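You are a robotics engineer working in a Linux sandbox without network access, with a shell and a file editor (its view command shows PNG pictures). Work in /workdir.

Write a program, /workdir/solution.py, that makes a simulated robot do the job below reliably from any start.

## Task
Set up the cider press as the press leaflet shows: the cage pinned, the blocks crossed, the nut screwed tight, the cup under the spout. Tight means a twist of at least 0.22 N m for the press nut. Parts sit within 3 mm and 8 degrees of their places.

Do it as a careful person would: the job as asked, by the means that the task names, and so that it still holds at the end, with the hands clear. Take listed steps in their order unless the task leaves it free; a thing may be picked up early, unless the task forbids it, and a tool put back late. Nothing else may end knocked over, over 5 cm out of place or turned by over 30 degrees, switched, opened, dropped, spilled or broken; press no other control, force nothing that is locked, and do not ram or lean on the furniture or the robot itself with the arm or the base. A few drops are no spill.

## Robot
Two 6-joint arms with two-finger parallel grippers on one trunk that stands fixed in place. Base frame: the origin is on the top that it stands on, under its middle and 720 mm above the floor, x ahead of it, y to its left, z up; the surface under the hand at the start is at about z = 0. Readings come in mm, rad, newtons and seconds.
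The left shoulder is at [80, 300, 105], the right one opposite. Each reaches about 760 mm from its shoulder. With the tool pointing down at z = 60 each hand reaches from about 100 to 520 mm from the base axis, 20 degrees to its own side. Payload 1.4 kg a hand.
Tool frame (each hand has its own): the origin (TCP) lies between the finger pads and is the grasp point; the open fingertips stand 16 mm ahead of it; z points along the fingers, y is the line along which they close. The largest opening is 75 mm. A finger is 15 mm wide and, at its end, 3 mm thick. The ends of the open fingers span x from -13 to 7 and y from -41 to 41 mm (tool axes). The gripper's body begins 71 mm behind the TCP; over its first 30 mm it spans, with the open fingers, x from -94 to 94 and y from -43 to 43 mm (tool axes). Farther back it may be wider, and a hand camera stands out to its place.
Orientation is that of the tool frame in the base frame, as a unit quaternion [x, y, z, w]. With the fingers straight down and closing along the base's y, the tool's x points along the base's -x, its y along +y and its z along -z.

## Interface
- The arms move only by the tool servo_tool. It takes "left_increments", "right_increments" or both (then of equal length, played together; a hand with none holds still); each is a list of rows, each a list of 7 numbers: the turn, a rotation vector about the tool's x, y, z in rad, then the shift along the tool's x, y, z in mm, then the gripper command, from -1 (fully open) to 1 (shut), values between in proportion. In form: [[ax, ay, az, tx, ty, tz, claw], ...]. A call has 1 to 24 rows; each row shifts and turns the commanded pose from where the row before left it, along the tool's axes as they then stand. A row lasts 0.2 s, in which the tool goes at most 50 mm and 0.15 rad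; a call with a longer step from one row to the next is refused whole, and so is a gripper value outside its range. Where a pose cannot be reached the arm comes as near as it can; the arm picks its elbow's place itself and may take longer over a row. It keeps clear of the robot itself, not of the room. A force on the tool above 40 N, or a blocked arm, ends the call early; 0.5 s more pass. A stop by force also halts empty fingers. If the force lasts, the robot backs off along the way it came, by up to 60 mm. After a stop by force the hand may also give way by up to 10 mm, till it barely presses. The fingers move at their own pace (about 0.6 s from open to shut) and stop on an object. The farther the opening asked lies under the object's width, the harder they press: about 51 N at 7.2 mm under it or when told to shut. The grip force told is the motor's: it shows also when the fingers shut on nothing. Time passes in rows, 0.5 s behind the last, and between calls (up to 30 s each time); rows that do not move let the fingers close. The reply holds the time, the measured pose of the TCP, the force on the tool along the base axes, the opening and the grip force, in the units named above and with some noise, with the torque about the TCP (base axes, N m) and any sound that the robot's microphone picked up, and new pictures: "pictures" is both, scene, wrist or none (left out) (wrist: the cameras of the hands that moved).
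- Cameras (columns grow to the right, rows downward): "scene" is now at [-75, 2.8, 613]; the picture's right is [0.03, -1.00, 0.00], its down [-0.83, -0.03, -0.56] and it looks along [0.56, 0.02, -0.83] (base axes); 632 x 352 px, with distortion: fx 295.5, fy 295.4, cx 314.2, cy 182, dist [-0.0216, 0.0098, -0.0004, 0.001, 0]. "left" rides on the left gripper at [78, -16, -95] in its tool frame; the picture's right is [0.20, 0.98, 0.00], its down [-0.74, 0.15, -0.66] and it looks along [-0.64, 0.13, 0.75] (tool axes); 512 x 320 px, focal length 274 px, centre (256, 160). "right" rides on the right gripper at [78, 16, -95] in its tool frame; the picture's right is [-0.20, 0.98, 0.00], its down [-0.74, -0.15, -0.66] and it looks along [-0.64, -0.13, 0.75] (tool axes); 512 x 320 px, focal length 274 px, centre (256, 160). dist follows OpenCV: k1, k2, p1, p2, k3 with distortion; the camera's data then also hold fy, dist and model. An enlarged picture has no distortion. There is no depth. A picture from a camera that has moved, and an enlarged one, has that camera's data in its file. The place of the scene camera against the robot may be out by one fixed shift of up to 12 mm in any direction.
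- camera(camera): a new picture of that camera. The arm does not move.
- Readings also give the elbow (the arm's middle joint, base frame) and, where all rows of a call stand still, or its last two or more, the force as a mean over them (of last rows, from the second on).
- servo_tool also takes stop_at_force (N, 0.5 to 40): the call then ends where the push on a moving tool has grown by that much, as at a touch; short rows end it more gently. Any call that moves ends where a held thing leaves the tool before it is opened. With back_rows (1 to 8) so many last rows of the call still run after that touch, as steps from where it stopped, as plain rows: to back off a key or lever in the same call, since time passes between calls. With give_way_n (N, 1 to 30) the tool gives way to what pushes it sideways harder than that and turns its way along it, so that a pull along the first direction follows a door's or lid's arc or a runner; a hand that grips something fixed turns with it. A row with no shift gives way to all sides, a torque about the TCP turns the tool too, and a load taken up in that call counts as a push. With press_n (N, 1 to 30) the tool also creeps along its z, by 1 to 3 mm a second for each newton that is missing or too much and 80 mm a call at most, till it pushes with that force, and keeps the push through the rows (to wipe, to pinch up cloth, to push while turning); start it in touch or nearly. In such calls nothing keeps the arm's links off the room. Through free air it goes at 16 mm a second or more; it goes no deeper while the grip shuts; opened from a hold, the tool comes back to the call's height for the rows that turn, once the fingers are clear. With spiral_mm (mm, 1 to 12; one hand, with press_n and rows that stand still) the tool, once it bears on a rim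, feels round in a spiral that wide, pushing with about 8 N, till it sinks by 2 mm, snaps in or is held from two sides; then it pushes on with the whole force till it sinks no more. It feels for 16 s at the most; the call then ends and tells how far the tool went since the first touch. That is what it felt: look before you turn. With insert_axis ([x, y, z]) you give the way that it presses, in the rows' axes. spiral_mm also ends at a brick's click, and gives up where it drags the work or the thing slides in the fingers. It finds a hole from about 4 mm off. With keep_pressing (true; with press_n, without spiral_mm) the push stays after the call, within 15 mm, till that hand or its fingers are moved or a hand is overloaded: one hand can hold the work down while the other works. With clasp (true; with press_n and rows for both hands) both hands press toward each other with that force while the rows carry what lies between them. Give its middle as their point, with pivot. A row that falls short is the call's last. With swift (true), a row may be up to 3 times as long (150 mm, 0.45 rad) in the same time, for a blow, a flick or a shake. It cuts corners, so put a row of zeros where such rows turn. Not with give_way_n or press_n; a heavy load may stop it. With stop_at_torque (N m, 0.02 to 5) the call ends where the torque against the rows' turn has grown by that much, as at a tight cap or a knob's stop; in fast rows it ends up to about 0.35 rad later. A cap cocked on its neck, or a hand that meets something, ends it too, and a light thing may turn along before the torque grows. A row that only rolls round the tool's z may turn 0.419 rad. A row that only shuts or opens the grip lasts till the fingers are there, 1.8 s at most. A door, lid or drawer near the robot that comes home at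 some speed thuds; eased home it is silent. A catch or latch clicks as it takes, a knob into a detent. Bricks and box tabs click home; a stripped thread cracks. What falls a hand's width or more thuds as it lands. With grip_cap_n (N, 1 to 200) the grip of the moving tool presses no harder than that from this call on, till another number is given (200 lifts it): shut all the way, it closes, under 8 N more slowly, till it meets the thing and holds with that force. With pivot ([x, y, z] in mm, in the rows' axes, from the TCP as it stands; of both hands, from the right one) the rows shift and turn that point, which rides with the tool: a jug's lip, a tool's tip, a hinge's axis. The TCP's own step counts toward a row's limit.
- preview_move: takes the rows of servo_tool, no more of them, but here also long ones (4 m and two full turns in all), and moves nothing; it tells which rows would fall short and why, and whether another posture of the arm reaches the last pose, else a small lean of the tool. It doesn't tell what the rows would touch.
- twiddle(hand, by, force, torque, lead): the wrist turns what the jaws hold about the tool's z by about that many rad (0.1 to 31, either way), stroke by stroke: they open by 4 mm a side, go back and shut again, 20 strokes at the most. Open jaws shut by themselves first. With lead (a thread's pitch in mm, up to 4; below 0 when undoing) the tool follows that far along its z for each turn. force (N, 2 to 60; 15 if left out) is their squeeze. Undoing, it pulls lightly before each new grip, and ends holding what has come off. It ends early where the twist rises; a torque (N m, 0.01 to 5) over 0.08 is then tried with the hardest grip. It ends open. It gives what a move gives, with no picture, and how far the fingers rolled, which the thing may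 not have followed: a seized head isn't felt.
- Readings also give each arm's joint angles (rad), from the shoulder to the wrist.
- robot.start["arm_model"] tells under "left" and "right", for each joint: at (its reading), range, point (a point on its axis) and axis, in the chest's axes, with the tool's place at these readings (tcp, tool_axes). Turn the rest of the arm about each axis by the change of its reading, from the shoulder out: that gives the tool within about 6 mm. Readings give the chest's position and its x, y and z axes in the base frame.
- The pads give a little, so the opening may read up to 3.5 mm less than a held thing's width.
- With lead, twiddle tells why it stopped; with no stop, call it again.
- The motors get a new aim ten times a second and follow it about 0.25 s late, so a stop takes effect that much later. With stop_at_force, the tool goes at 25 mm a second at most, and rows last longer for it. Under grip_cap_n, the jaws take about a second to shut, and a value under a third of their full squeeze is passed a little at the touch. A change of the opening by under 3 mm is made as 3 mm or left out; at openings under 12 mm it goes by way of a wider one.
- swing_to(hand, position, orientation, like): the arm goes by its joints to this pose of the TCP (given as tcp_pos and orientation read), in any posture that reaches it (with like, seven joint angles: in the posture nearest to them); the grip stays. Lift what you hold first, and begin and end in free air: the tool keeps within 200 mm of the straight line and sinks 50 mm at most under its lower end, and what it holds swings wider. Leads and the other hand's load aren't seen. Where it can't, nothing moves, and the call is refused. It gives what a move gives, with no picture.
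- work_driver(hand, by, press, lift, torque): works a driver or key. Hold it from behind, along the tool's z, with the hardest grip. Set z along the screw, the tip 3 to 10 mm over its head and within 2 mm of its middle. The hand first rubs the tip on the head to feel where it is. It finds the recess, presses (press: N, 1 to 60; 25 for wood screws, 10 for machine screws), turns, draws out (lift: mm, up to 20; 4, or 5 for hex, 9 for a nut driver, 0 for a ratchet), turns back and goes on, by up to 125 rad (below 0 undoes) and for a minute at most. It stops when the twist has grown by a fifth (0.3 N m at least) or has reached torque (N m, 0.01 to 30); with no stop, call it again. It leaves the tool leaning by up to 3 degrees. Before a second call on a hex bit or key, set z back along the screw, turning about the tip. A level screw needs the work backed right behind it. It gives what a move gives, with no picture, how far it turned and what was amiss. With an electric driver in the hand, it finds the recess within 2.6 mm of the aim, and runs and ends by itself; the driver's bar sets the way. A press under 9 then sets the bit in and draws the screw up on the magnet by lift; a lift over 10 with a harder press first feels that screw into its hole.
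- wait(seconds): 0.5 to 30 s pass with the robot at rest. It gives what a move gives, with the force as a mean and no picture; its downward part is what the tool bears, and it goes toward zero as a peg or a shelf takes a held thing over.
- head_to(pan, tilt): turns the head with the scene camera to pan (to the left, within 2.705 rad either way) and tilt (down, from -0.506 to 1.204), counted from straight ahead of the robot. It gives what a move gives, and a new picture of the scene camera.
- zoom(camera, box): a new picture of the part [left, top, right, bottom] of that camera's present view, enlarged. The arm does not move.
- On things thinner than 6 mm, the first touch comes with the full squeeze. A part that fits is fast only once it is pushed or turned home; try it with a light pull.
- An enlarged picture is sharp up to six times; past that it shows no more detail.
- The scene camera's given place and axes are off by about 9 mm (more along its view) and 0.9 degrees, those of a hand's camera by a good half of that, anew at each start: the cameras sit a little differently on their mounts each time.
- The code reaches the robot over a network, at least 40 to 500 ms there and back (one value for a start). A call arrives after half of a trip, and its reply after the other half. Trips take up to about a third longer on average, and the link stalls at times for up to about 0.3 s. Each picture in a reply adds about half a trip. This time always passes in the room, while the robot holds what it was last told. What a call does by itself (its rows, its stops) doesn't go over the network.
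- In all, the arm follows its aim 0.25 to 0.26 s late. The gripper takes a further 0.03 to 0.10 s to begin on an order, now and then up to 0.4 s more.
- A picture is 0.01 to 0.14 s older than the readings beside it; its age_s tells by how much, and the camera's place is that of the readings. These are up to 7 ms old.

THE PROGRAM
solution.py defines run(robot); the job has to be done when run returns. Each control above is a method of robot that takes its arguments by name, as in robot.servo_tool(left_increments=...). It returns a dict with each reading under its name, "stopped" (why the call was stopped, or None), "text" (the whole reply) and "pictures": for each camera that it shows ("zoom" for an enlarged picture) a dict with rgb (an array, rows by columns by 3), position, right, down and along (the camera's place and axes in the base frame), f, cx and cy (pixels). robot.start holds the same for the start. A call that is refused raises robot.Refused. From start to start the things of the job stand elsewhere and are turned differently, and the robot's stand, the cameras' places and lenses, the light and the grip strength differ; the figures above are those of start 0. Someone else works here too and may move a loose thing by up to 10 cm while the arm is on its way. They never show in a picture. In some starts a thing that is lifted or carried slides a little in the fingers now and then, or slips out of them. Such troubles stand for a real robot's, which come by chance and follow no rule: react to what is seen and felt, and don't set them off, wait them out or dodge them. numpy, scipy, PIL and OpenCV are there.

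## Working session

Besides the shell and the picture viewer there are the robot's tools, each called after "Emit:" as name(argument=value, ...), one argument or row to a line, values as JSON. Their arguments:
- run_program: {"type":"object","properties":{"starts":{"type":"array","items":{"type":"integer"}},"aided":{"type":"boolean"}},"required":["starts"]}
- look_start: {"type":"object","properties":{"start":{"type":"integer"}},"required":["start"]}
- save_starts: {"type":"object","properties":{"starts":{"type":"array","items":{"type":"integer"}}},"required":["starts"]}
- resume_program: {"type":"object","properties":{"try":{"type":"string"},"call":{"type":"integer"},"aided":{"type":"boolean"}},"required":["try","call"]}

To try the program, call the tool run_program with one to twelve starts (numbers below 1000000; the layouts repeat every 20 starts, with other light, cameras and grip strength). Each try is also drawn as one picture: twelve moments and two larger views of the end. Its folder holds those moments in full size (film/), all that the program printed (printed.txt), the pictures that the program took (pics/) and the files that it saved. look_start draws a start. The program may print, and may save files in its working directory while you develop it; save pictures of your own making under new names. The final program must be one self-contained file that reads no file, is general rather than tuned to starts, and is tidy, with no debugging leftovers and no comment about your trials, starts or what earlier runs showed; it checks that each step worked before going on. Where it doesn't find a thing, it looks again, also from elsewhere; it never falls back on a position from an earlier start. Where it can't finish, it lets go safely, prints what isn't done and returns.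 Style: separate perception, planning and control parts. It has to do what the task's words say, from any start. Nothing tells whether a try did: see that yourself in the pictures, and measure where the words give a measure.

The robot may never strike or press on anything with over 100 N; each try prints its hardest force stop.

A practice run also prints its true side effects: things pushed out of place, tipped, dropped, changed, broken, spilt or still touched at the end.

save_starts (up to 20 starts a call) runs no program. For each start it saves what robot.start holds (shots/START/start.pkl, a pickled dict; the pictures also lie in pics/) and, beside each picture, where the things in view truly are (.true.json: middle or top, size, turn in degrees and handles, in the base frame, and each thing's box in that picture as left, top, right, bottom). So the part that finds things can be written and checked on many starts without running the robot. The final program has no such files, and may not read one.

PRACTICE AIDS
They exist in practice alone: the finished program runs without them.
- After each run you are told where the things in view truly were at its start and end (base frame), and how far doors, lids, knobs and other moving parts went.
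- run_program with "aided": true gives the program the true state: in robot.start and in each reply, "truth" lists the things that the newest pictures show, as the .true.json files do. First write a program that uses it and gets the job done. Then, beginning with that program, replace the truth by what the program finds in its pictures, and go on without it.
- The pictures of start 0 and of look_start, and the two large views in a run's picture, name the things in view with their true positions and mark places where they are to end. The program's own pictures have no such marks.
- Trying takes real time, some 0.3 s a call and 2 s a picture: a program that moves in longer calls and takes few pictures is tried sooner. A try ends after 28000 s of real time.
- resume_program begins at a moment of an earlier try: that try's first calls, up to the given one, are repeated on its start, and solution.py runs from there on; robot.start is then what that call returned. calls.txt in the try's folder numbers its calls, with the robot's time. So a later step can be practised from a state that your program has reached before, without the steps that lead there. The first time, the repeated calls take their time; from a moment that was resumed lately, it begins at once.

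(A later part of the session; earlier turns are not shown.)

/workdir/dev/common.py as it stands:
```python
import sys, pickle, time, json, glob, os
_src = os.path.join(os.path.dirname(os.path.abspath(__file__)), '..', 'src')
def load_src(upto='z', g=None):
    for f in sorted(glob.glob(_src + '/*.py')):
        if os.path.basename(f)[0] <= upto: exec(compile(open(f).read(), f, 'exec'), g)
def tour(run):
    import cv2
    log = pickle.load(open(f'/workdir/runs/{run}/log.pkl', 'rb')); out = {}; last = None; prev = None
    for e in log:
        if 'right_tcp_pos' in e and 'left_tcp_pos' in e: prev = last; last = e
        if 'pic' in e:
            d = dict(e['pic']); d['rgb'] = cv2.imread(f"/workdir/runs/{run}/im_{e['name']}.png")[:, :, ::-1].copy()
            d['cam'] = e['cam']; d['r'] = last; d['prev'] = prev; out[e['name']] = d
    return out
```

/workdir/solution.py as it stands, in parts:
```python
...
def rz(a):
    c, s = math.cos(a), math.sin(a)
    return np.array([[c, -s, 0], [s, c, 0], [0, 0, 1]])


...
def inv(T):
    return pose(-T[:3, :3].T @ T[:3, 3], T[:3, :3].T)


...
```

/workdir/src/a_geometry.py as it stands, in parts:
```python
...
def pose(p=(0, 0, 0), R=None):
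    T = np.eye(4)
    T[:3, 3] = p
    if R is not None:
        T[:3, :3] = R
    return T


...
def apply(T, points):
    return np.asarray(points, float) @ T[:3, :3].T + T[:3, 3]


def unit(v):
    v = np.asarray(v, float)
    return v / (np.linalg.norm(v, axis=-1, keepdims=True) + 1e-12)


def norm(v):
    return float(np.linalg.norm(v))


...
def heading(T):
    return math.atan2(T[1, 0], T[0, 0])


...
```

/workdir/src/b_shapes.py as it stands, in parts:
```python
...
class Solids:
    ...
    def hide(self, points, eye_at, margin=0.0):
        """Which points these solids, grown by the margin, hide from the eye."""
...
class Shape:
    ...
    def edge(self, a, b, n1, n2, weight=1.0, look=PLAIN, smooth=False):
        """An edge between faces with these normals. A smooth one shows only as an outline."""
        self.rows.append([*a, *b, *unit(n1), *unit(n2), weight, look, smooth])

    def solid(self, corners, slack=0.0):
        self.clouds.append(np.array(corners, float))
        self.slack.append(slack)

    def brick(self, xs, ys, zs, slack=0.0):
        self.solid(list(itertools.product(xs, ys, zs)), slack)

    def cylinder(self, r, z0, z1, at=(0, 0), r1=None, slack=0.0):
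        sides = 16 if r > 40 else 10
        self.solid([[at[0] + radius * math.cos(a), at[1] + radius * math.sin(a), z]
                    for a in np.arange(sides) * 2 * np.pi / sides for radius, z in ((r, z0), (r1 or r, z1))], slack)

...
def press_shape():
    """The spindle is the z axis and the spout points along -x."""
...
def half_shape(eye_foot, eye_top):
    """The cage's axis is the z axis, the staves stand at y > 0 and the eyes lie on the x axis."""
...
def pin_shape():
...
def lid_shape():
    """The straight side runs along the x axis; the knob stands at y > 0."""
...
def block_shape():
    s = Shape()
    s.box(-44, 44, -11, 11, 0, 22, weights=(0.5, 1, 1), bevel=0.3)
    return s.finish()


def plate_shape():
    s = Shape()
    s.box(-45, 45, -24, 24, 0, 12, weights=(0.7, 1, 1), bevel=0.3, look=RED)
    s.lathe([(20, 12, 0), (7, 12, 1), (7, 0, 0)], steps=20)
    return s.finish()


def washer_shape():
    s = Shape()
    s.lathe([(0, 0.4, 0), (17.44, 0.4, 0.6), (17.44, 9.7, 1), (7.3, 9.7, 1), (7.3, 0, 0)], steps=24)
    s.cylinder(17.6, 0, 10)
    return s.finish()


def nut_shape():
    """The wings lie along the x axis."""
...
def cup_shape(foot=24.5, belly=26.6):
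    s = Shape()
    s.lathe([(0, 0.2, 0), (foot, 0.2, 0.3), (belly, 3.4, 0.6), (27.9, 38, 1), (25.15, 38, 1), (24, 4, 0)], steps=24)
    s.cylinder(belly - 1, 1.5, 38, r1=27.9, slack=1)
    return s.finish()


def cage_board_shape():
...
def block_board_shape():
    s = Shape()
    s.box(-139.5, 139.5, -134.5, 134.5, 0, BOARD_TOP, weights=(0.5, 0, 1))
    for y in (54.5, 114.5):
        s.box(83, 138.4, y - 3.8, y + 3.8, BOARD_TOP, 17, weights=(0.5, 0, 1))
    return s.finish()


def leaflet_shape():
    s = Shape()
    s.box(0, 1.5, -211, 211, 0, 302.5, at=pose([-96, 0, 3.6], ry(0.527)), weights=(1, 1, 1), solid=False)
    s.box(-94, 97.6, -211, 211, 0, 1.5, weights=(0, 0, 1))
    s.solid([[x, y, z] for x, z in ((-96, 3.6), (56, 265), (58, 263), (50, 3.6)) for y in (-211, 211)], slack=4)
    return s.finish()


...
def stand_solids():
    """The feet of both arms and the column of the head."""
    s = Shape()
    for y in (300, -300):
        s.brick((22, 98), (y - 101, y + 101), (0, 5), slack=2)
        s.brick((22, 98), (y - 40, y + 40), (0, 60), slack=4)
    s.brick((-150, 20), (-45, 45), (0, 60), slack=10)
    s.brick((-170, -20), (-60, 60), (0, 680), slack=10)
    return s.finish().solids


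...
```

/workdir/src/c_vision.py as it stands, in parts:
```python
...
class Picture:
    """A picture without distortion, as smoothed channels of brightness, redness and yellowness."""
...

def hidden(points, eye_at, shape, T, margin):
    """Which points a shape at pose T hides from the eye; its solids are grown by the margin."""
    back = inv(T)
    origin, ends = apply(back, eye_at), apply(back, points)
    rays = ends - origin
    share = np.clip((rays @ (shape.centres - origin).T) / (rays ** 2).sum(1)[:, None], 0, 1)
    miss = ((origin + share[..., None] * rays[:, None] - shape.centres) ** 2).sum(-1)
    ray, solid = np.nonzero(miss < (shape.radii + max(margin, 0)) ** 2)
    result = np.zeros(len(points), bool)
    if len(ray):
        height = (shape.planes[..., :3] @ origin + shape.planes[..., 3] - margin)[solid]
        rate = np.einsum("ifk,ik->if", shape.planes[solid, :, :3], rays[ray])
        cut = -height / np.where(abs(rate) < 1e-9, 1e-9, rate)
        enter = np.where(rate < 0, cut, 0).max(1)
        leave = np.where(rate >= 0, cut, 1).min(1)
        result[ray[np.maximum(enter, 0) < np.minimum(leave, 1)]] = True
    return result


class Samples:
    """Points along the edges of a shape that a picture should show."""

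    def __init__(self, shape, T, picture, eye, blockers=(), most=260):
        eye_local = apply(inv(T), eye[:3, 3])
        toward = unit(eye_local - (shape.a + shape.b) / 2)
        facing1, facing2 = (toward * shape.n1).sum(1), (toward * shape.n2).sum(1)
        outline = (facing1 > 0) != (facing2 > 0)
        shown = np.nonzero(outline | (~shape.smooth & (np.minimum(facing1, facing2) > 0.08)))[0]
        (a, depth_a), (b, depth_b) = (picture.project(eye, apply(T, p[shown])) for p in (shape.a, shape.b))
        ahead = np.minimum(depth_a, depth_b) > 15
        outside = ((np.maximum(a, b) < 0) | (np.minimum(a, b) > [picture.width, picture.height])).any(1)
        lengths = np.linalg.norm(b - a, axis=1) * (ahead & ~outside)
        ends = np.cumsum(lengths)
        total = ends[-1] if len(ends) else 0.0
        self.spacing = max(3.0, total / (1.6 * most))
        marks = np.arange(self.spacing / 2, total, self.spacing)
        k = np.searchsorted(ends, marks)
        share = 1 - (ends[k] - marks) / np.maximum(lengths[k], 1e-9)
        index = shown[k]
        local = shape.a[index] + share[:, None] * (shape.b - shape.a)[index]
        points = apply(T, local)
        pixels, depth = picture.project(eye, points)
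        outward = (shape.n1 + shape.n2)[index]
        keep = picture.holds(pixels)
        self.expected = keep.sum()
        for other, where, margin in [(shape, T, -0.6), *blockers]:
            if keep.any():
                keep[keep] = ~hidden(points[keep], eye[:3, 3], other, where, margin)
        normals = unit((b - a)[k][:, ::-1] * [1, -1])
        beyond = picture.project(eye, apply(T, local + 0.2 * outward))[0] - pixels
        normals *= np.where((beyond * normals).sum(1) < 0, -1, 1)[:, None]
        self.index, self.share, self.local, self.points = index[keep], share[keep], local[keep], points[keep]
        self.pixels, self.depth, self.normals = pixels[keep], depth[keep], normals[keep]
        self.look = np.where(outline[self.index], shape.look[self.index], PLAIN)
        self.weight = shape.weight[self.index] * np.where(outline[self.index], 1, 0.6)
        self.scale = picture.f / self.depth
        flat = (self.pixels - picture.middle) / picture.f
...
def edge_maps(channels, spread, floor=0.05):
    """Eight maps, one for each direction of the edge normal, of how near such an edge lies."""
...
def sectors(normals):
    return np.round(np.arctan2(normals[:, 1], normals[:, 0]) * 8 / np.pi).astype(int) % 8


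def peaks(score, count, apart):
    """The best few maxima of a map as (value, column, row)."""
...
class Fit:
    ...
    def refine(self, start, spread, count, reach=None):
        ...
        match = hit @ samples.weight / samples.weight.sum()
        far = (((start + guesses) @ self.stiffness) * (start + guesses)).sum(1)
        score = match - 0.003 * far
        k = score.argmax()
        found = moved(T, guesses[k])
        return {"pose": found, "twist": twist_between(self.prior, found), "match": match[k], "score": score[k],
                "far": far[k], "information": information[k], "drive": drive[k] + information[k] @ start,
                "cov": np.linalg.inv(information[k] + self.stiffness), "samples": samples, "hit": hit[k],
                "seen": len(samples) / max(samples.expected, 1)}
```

View /workdir/tmp/m.png

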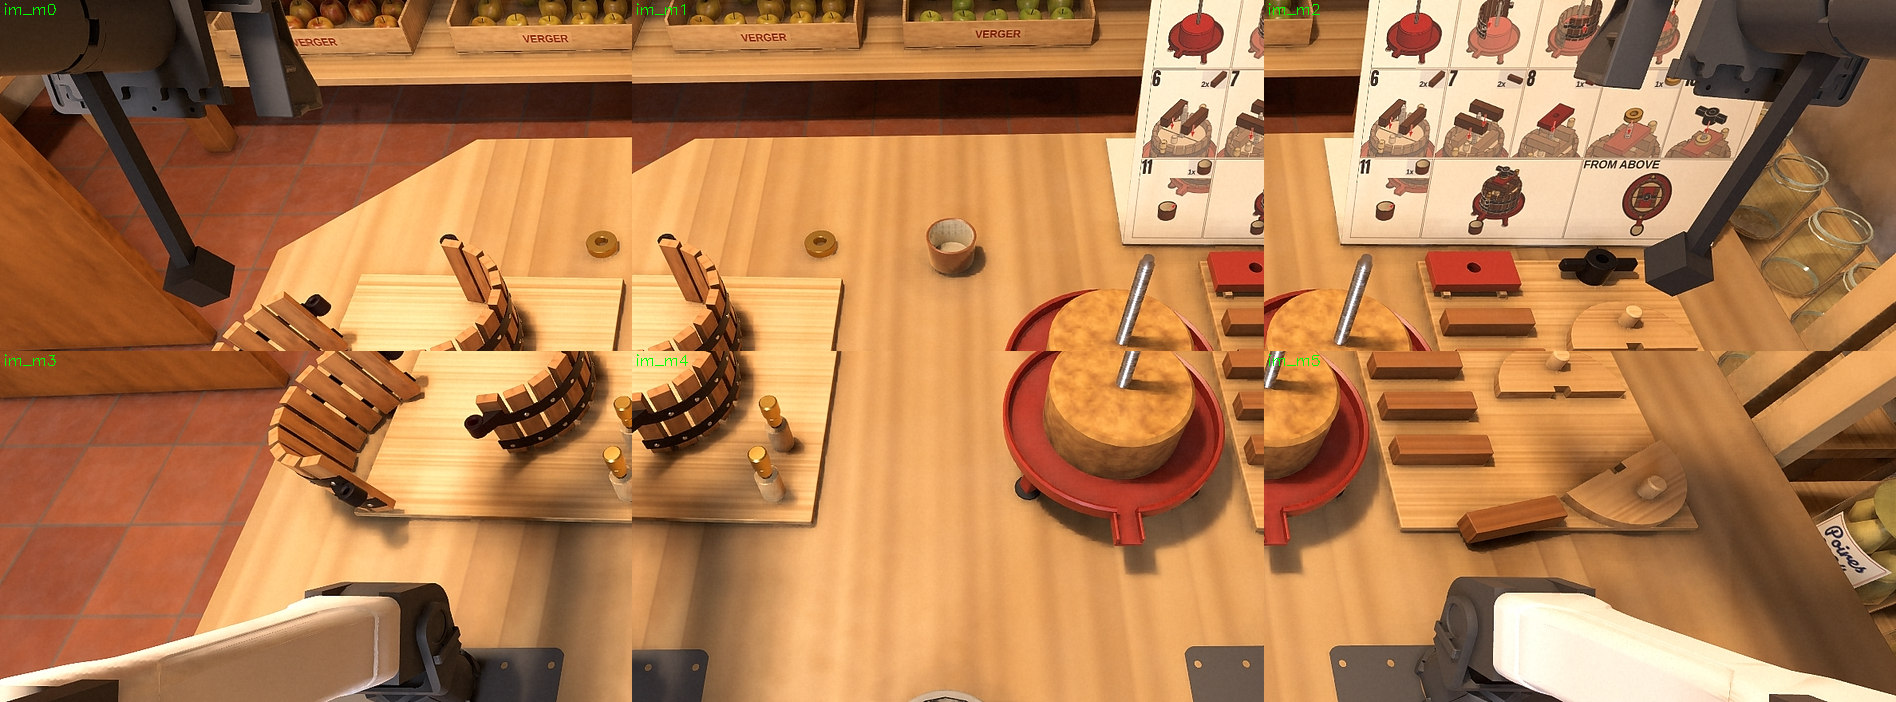

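View /workdir/tmp/m2.png

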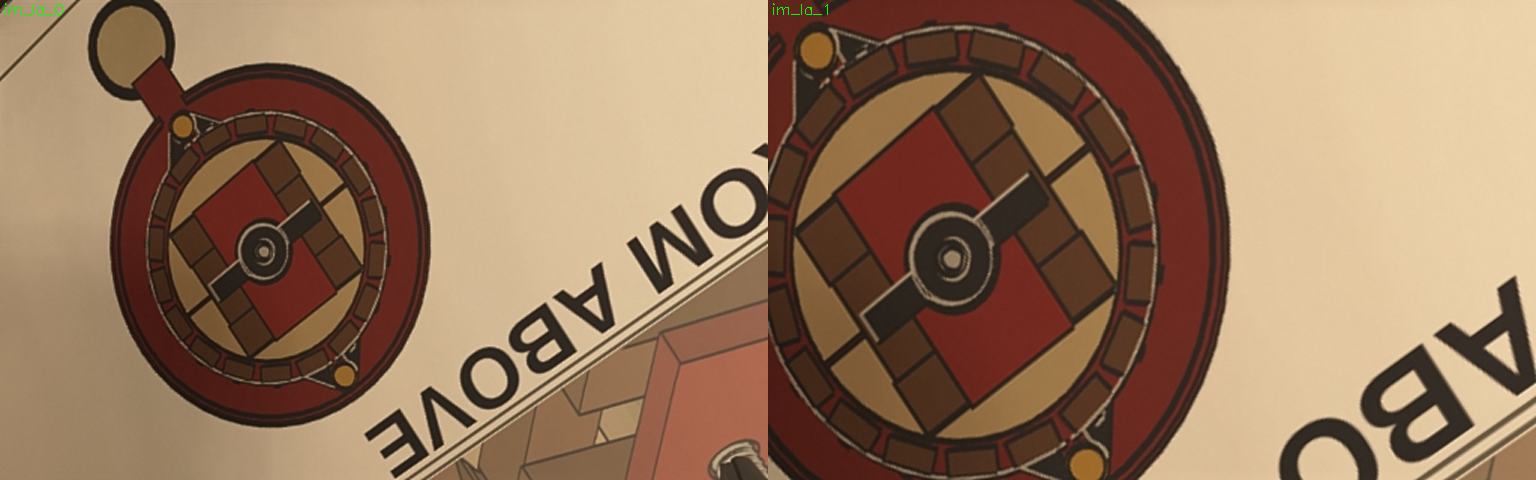

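```bash
cd /workdir; python - <<'E'
import re
s=open('src/c_vision.py').read()
a=s.index('def hidden(points'); b=s.index('class Samples:')
s=s[:a]+'''def merged_picture(parts):
    """One picture from enlarged parts of the same view; later parts cover earlier ones."""
    f = max(part["f"] for part in parts)
    base, grow = parts[0], f / parts[0]["f"]
    size = np.round(np.array(base["rgb"].shape[1::-1]) * grow).astype(int)
    middle = np.array([base["cx"], base["cy"]]) * grow
    rgb = np.zeros((size[1], size[0], 3), np.uint8)
    for part in parts:
        scale = f / part["f"]
        corner = middle - 0.5 - scale * (np.array([part["cx"], part["cy"]]) - 0.5)
        cv2.warpAffine(np.ascontiguousarray(part["rgb"]), np.column_stack([scale * np.eye(2), corner]), tuple(size),
                       rgb, cv2.INTER_CUBIC, cv2.BORDER_TRANSPARENT)
    return Picture({**base, "rgb": rgb, "f": f, "cx": middle[0], "cy": middle[1]}, "scene")


def shown_edges(shape, eye_at):
    """Which edges face an eye at this place in the shape's frame, and which are outlines."""
    toward = unit(eye_at - (shape.a + shape.b) / 2)
    facing1, facing2 = (toward * shape.n1).sum(1), (toward * shape.n2).sum(1)
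    outline = (facing1 > 0) != (facing2 > 0)
    return np.nonzero(outline | (~shape.smooth & (np.minimum(facing1, facing2) > 0.08)))[0], outline


def spread_over(lengths, spacing):
    """Evenly spaced marks on a chain of edges: the edge of each and its share of that edge."""
    ends = np.cumsum(lengths)
    marks = np.arange(spacing / 2, lengths.sum() - 1e-6, spacing)
    k = np.searchsorted(ends, marks)
    return k, 1 - (ends[k] - marks) / lengths[k]


'''+s[b:]
a=s.index('        eye_local = apply(inv(T)'); b=s.index('        (a, depth_a)')
s=s[:a]+'''        eye_local = apply(inv(T), eye[:3, 3])
        shown, outline = shown_edges(shape, eye_local)
'''+s[b:]
a=s.index('        ends = np.cumsum(lengths)\n        total'); b=s.index('        index = shown[k]')
s=s[:a]+'''        self.spacing = max(3.0, lengths.sum() / (1.6 * most))
        k, share = spread_over(lengths, self.spacing)
'''+s[b:]
a=s.index('        self.expected = keep.sum()'); b=s.index('        normals = unit((b - a)')
s=s[:a]+'''        keep[keep] = ~shape.solids.hide(local[keep], eye_local, -0.6)
        self.in_view = keep.sum()
        for solids, margin in blockers:
            keep[keep] = ~solids.hide(points[keep], eye[:3, 3], margin)
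'''+s[b:]
s=s.replace('samples.expected','samples.in_view')
open('src/c_vision.py','w').write(s)
s=open('src/b_shapes.py').read()
s=s.replace("    s.brick((-150, 20), (-45, 45), (0, 60), slack=10)\n    s.brick((-170, -20), (-60, 60), (0, 680), slack=10)\n","    s.cylinder(50, 0, 20, slack=5)\n    s.solid([[x + dx, y, z] for x, z in ((0, 0), (-110, 480)) for dx in (-45, 35) for y in (-40, 40)], slack=10)\n")
open('src/b_shapes.py','w').write(s)
E
cat > src/d_search.py <<'E'


# ======================================================================================
# Perception: searching the table for a shape
# ======================================================================================

TEMPLATE_POINTS, EDGE_LEVELS = 42, 6


@functools.lru_cache(None)
def template(shape, direction):
    """Points on the edges that show from a direction, about the shape's centre, and the edges' directions."""
    toward = unit(direction)
    eye_at = shape.centre + 700 * toward
    shown, outline = shown_edges(shape, eye_at)
    along = (shape.b - shape.a)[shown]
    lengths = np.linalg.norm(np.cross(along, toward), axis=1) * (shape.weight * np.where(outline, 1, 0.6))[shown]
    k, share = spread_over(lengths, lengths.sum() / 160)
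    points = shape.a[shown[k]] + share[:, None] * along[k]
    seen = np.nonzero(~shape.solids.hide(points, eye_at, -0.6))[0]
    chosen = seen[np.linspace(0, len(seen) - 1, TEMPLATE_POINTS).astype(int)]
    return points[chosen] - shape.centre, along[k[chosen]]


class TopView:
    """A picture's edges, laid on level planes over a box of the table; arrays are indexed by x, then y."""

    def __init__(self, picture, eye, box, step, reach, top):
        self.eye_at, self.step, self.box = eye[:3, 3], step, np.array(box, float)
        self.rim = int(reach / step) + 2
        self.corner = self.box[0] - self.rim * step
        self.cells = ((self.box[1] - self.box[0]) / step).astype(int) + 1
        size = self.cells + 2 * self.rim
        heights = np.arange(0, min(top, 0.6 * self.eye_at[2]) + step, step)
        ends = np.array([self.corner, self.corner + size * step])
        ends = np.vstack([ends, self.on_table(ends, heights[-1])])
        origin, fine = ends.min(0), step / 2
        to_camera = eye[:3, :3].T @ np.column_stack([[0, fine, 0], [fine, 0, 0], [*origin, 0] - self.eye_at])
        lens = np.array([[picture.f, 0, picture.middle[0]], [0, picture.f, picture.middle[1]], [0, 0, 1]])
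        pixels_per_cell = fine * picture.f / norm([*self.box.mean(0), 0] - self.eye_at)
        flat = cv2.warpPerspective(cv2.GaussianBlur(picture.channels, (0, 0), 0.3 * pixels_per_cell), lens @ to_camera,
                                   tuple((np.ptp(ends, axis=0) / fine).astype(int)[::-1]), borderMode=cv2.BORDER_REPLICATE,
                                   flags=cv2.WARP_INVERSE_MAP | cv2.INTER_LINEAR)
        maps = [np.clip(m * EDGE_LEVELS / 0.85 + 1.2, 0, EDGE_LEVELS).astype(np.uint8) for m in edge_maps(flat, 2)]
        self.layers = np.empty((len(heights), 8, *size), np.uint8)
        for layer, z in zip(self.layers, heights):
            spots = [self.on_table(self.corner + step * n, z) for n in np.arange(size.max())[:, None]]
            i, k = (np.round((np.array(spots)[:size[a], a] - origin[a]) / fine).astype(int) for a in (0, 1))
            for sector in range(8):
                layer[sector] = maps[sector].take(i, 0, mode="clip").take(k, 1, mode="clip")

    def on_table(self, xy, z):
        return self.eye_at[:2] + (xy - self.eye_at[:2]) * self.eye_at[2] / (self.eye_at[2] - z)

    def search(self, shape, turns, count):
        """The best few (score, pose) of a shape that touches the table in one of these orientations."""
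        best, which = np.zeros(self.cells, np.uint8), np.zeros(self.cells, np.int32)
        heights = [-((shape.hull - shape.centre) @ R[2]).min() for R in turns]
        tiles = np.ceil(self.cells * self.step / (0.42 * self.eye_at[2])).astype(int)
        cuts = [np.linspace(0, cells, n + 1).astype(int) for cells, n in zip(self.cells, tiles)]
        for (i0, i1), (k0, k1) in itertools.product(*(zip(c, c[1:]) for c in cuts)):
            windows = np.lib.stride_tricks.sliding_window_view(self.layers, (i1 - i0, k1 - k0), (2, 3))
            middle = self.box[0] + self.step * np.array([i0 + i1, k0 + k1]) / 2
            here, index = best[i0:i1, k0:k1], which[i0:i1, k0:k1]
            for n, (R, z) in enumerate(zip(turns, heights)):
                toward = unit(self.eye_at - [*middle, z])
                points, along = (v @ R.T for v in template(shape, tuple(np.round(4 * toward @ R))))
                along = along[:, :2] - along[:, 2:] * toward[:2] / toward[2]
                i, k, layer = np.round((points + [0, 0, z]) / self.step).astype(int).T
                score = windows[layer.clip(0, len(windows) - 1), sectors(along * [1, -1]), i + i0 + self.rim,
                                k + k0 + self.rim].sum(0, dtype=np.uint8)
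                np.putmask(index, score > here, n)
                np.maximum(here, score, out=here)
        found = []
        for value, k, i in peaks(best.astype(np.float32), count, int(max(0.25 * shape.radius, 9) / self.step)):
            R, centre = turns[which[i, k]], [*(self.box[0] + self.step * np.array([i, k])), heights[which[i, k]]]
            found.append((value / (TEMPLATE_POINTS * EDGE_LEVELS), pose(centre - R @ shape.centre, R)))
        return found
E
cat > dev/det0.py <<'E'
import sys; sys.path.insert(0,'/workdir/dev')
from common import *
load_src('d', globals())
np.set_printoptions(precision=1, suppress=True, linewidth=170)
SH=dict(press=press_shape(),low=half_shape(40.7,55.3),high=half_shape(57.2,72.3),pin=pin_shape(),lid=lid_shape(),block=block_shape(),plate=plate_shape(),washer=washer_shape(),nut=nut_shape(),cup=cup_shape(),cb=cage_board_shape(),bb=block_board_shape(),leaf=leaflet_shape())
FOLD=dict(block=2,plate=2,nut=2,pin=0,washer=0,cup=0)
def turns(k,step):
    s=SH[k]; f=FOLD.get(k,1); n=1 if f==0 else int(2*np.pi/f*np.linalg.norm((s.hull-s.centre)[:,:2],axis=1).max()/(2.2*step))+1
    return [rz(a) for a in np.arange(n)*2*np.pi/max(f,1)/n]
if __name__=='__main__':
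  for sid in map(int,sys.argv[1:]):
    t=tour(f'007_start{sid}'); t0=time.time(); P=merged_picture([t['s']]+[t['m%d'%i] for i in range(6)]); print(P.rgb.shape,time.time()-t0)
    cv2.imwrite('/workdir/tmp/a.png',P.rgb[:,:,::-1])
    box=[(60,-580),(660,580)]
    t0=time.time(); V={6:TopView(P,P.told,box,6,260,270),3:TopView(P,P.told,box,3,120,125)}; print('views',time.time()-t0)
    for k in SH:
        st=6 if k in('press','cb','bb','leaf') else 3
        t0=time.time(); tr=turns(k,st); f=V[st].search(SH[k],tr,7 if k=='block' else 4)
        print(k,len(tr),'%.2fs'%(time.time()-t0),' '.join('%.2f(%d,%d,%d)'%(v,*T[:2,3],np.degrees(heading(T))) for v,T in f))
E
python dev/det0.py 4; grep -A18 -- '-- 4$' tmp/layouts.txt | cut -c1-70
```

```text
(1102, 1984, 3) 0.17751693725585938
views 0.670487642288208
press 55 0.10s 0.80(319,-159,111) 0.62(307,-152,-52) 0.53(283,-165,85) 0.51(391,324,52)
low 97 0.19s 0.65(390,295,159) 0.59(386,299,122) 0.59(395,296,-163) 0.58(396,296,-122)
high 97 0.19s 0.73(392,296,-163) 0.62(390,299,141) 0.59(393,296,-122) 0.56(381,275,163)
pin 1 0.01s 0.73(324,164,0) 0.71(399,416,0) 0.70(267,167,0) 0.61(456,-214,0)
lid 67 0.13s 0.71(291,-523,118) 0.69(385,-504,-91) 0.59(369,264,155) 0.58(380,296,139)
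block 22 0.05s 0.94(420,-355,89) 0.90(366,-355,89) 0.85(312,-355,89) 0.80(375,485,57) 0.78(348,491,57) 0.77(381,494,57) 0.76(354,500,57)
plate 25 0.05s 0.68(501,-358,93) 0.67(372,500,57) 0.65(393,491,57) 0.63(360,482,57)
washer 1 0.01s 0.88(546,146,0) 0.70(519,-514,0) 0.67(537,143,0) 0.60(612,-406,0)
nut 20 0.05s 0.74(501,-499,90) 0.59(285,470,72) 0.56(369,521,36) 0.56(447,248,18)
cup 1 0.01s 0.89(525,-10,0) 0.55(66,-289,0) 0.53(486,-508,0) 0.52(489,-19,0)
cb 93 0.12s 0.75(360,272,0) 0.67(264,572,-178) 0.61(612,116,0) 0.60(546,-436,-100)
bb 93 0.13s 0.65(630,326,178) 0.65(348,-436,92) 0.63(402,-436,89) 0.63(630,404,89)
leaf 111 0.15s 0.75(245,368,-87) 0.74(522,122,-178) 0.73(468,188,-178) 0.71(522,230,-178)
-- 4
   block board [339.0, -420.0, 9.0] [270.0, 280.0, 17.0] -90.0 0 [0.0,
   cage board [341.0, 268.0, 22.0] [300.0, 250.0, 44.0] -92.0 0 [0.0, 
   half-moon lid [230.0, -507.0, 26.0] [125.0, 61.0, 31.0] 117.0 0 [10
   half-moon lid [375.0, -476.0, 26.0] [125.0, 61.0, 31.0] -90.0 0 [10
   high-eyed cage half [360.0, 254.0, 53.0] [84.0, 190.0, 85.0] -92.0 
   locking pin [242.0, 162.0, 45.0] [17.0, 17.0, 70.0] -92.0 0 [10.0, 
   locking pin [297.0, 160.0, 45.0] [17.0, 17.0, 70.0] -92.0 0 [10.0, 
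   low-eyed cage half [288.0, 425.0, 53.0] [84.0, 190.0, 85.0] -81.0 1
   press nut [454.0, -471.0, 23.0] [80.0, 32.0, 26.0] -90.0 0 [10.0, 3
   pressing block [203.0, -379.0, 21.0] [88.0, 22.0, 22.0] -79.0 0 [10
   pressing block [277.0, -335.0, 21.0] [88.0, 22.0, 22.0] -90.0 0 [10
   pressing block [329.0, -335.0, 21.0] [88.0, 22.0, 22.0] -90.0 0 [10
   pressing block [381.0, -336.0, 21.0] [88.0, 22.0, 22.0] -90.0 0 [10
   tasting cup [494.0, -8.0, 19.0] [56.0, 53.0, 38.0] 1.0 0 [0.0, 38.0
   thrust plate [450.0, -336.0, 23.0] [48.0, 90.0, 12.0] 0.0 0 [17.0, 
   thrust washer [517.0, 144.0, 5.0] [36.0, 36.0, 10.0] 104.0 0 [0.0, 
-- 5
   block board [356.0, -406.0, 9.0] [270.0, 280.0, 17.0] -90.0 0 [0.0,
```

View /workdir/tmp/a.png

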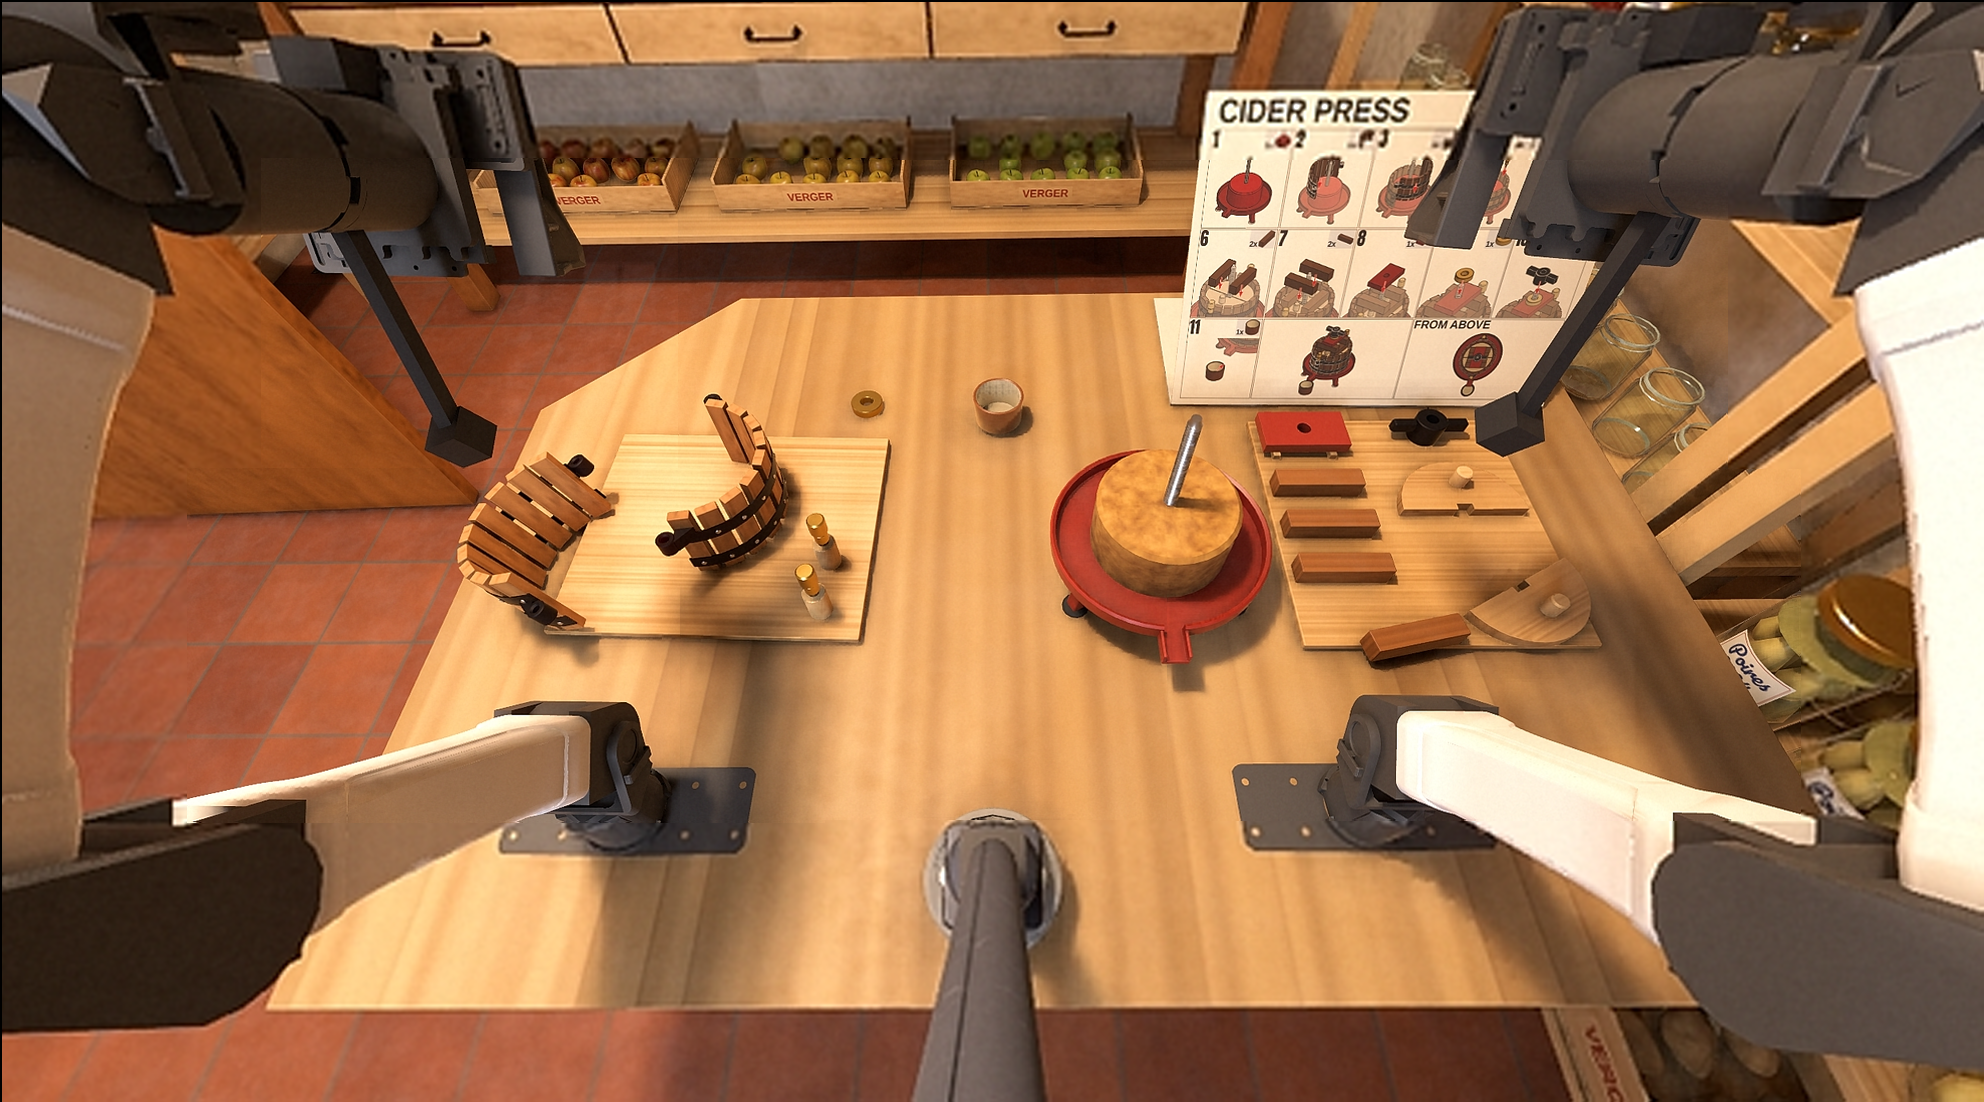

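```bash
cd /workdir; cat dev/armfit2.py; df -h /workdir | tail -1; ls runs/007_start4/pics | head -8; cat runs/007_start4/calls.txt | head -8; python - <<'E'
import pickle
l=pickle.load(open('runs/007_start4/log.pkl','rb'))
e=l[1]; print({k:v for k,v in e.items() if k not in('call','text')}); print(l[3]['pic'])
E
head -c 1500 shots/4/pics/000_scene.true.json
```

```text
from dims import *
from scipy.optimize import least_squares
Q,Qp,E,I,TOLD,W = pickle.load(open('/workdir/tmp/arm.pkl','rb'))
def torque(h,q):
    F=link_frames(h,q); S=joint_twists(h,F)
    # masses: upper arm, forearm, wrist, gripper
    pts=[(1,1.4,apply(F[1],[0,0,132])),(2,1.0,apply(F[2],[-50,0,130])),(3,0.45,apply(F[3],[0,0,60])),(4,0.4,F[4][:3,3]),(5,0.7,apply(F[5],[10,0,70]))]
    tq=np.zeros(6)
    for j,m,p in pts:
        w=np.concatenate([[0,0,-9.81*m],np.cross(p,[0,0,-9.81*m])]); tq[:j+1]+=(S.T@w)[:j+1]/1000
    return tq
TQ=[torque('right',q) for q in Q]; print(np.array(TQ).mean(0), np.array(TQ).std(0))
def model(x,i):
    q=Q[i]; dq=x[:6]+x[12:18]*TQ[i]+x[18:24]*np.tanh((Q[i]-Qp[i])/0.01)+x[24:30]*(Q[i]-np.mean(Q,0))
    F=link_frames('right',q); S=joint_twists('right',F); tw=S@dq
    return moved(pose(tw[:3],rot(tw[3:]))@TOLD[i], x[6:12])
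def run(sig,name):
    def res(z):
        x=z*sig; r=[z]
        Wp=moved(W,x[30:36])
        for i in range(30):
            tw=twist_between(Wp, model(x,i)@inv(E[i])@W)
            C=np.linalg.inv(I[i]+1e-6*np.eye(6))+np.diag([.2**2]*3+[.001**2]*3)
            r.append(np.linalg.cholesky(np.linalg.inv(C)).T@tw)
        return np.concatenate(r)
    s=least_squares(res,np.zeros(36)); x=s.x*sig
    C=np.linalg.inv(s.jac.T@s.jac); sd=np.sqrt(np.diag(C))*sig
    Wp=moved(W,x[30:36])@pose([0,0,130])
    R=np.array([twist_between(Wp, model(x,i)@inv(E[i])@W@pose([0,0,130])) for i in range(30)])*[1,1,1,57.3,57.3,57.3]
    print(name,'cost',2*s.cost,'rms',R.std(0)); 
    for nm,a,k in (('off',0,57.3),('mount',6,np.array([1,1,1,57.3,57.3,57.3])),('compl',12,57.3),('back',18,57.3),('gain',24,100),('press',30,np.array([1,1,1,57.3,57.3,57.3]))): 
        if sig[a:a+6].max()>1e-5: print('   ',nm,x[a:a+6]*k,'~',sd[a:a+6]*k)
e=1e-7
base=[0.02]*6+[4]*3+[0.01]*3
P=[1,1,1,e,e,0.005]
run(np.array(base+[e]*18+P),'offsets')
run(np.array(base+[0.01,0.005,0.005,0.02,0.02,0.02]+[e]*12+P),'+compl')
run(np.array(base+[0.01,0.005,0.005,0.02,0.02,0.02]+[0.005]*6+[e]*6+P),'+back')
run(np.array(base+[0.01,0.005,0.005,0.02,0.02,0.02]+[0.005]*6+[0.01]*6+P),'+gain')
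/dev/vda        252G  1.9G   80G   3% /
000_left.json
000_left.png
000_right.json
000_right.png
000_scene.json
000_scene.png
003_scene.json
003_scene.png
1 1.6 s servo_tool
2 3.8 s servo_tool
3 5.0 s head_to
4 5.1 s zoom
5 5.3 s zoom
6 5.4 s zoom
7 5.6 s zoom
8 5.7 s zoom
{'stopped': None, 'clock': 3.8, 'left_tcp_pos': [319.5, 299.2, 335.0], 'left_orientation': [0.0, 0.868, 0.001, 0.497], 'left_ft_force': [0.7, -0.4, -1.9], 'left_wrist_torque': [0.02, -0.08, -0.03], 'left_finger_gap': 75.0, 'left_grip_force': 0.1, 'left_joint angles': [0.009, -0.546, 0.0, 1.649, 0.997, 1.58, 0.002], 'left_elbow': [-57.2, 300.9, 330.9], 'right_tcp_pos': [316.5, -301.1, 336.5], 'right_orientation': [0.002, 0.866, -0.001, 0.5], 'right_ft_force': [1.0, -0.6, -0.4], 'right_wrist_torque': [-0.01, -0.11, 0.0], 'right_finger_gap': 75.0, 'right_grip_force': 0.1, 'right_joint angles': [-0.003, -0.559, 0.0, 1.653, 1.0, 1.573, 0.002], 'right_elbow': [-60.0, -299.9, 329.2], "left joints allow a turn about the tool's z of": [2.094, -2.094], "right joints allow a turn about the tool's z of": [2.094, -2.094], 'chest position': [0.1, 0.0, 104.9], 'chest axes': [[1.0, 0.0, 0.0], [0.0, 1.0, 0.0], [0.0, 0.0, 1.0]], 'head pan, tilt': [-0.047, 0.899], 'real': 5.465265512466431, 'tag': ''}
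{'position': array([-7.690e+01,  1.000e-01,  6.109e+02]), 'right': array([ 8.e-04, -1.e+00,  0.e+00]), 'down': array([-8.415e-01, -6.000e-04, -5.403e-01]), 'along': array([ 5.403e-01,  4.000e-04, -8.415e-01]), 'f': 226.8, 'cx': 315.4, 'cy': 181.4, 'age_s': 0.031}
{"time_s": 0.0, "things": [{"name": "low-eyed cage half", "centre": [288.0, 425.0, 53.0], "size": [84.0, 190.0, 85.0], "yaw": -81.0, "tilt": 16, "foot_top_z": [-4.0, 110.0], "box": [158, 177, 184, 234]}, {"name": "high-eyed cage half", "centre": [360.0, 254.0, 53.0], "size": [84.0, 190.0, 85.0], "yaw": -92.0, "tilt": 0, "foot_top_z": [10.0, 95.0], "box": [198, 158, 242, 214]}, {"name": "locking pin", "centre": [242.0, 162.0, 45.0], "size": [17.0, 17.0, 70.0], "yaw": -92.0, "tilt": 0, "foot_top_z": [10.0, 80.0], "box": [244, 210, 252, 221]}, {"name": "half-moon lid", "centre": [230.0, -507.0, 26.0], "size": [125.0, 61.0, 31.0], "yaw": 117.0, "tilt": 0, "foot_top_z": [10.0, 41.0], "box": [478, 199, 498, 228]}, {"name": "locking pin", "centre": [297.0, 160.0, 45.0], "size": [17.0, 17.0, 70.0], "yaw": -92.0, "tilt": 0, "foot_top_z": [10.0, 80.0], "box": [247, 194, 255, 204]}, {"name": "half-moon lid", "centre": [375.0, -476.0, 26.0], "size": [125.0, 61.0, 31.0], "yaw": -90.0, "tilt": 0, "foot_top_z": [10.0, 41.0], "box": [435, 169, 451, 187]}, {"name": "pressing block", "centre": [203.0, -379.0, 21.0], "size": [88.0, 22.0, 22.0], "yaw": -79.0, "tilt": 0, "foot_top_z": [10.0, 32.0], "box": [427, 222, 440, 235]}, {"name": "pressing block", "centre": [277.0, -335.0, 21.0], "size": [88.0, 22.0, 22.0], "yaw": -90.0, "tilt": 0, "foot_top_z": [10.0, 32.0], "box": [403, 199, 436, 210]}, {"name": "pressing block", "centre": [329.0, -335.0, 21.0], "size": [88.0, 22.0, 22.0], "yaw": -90.0, 
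```

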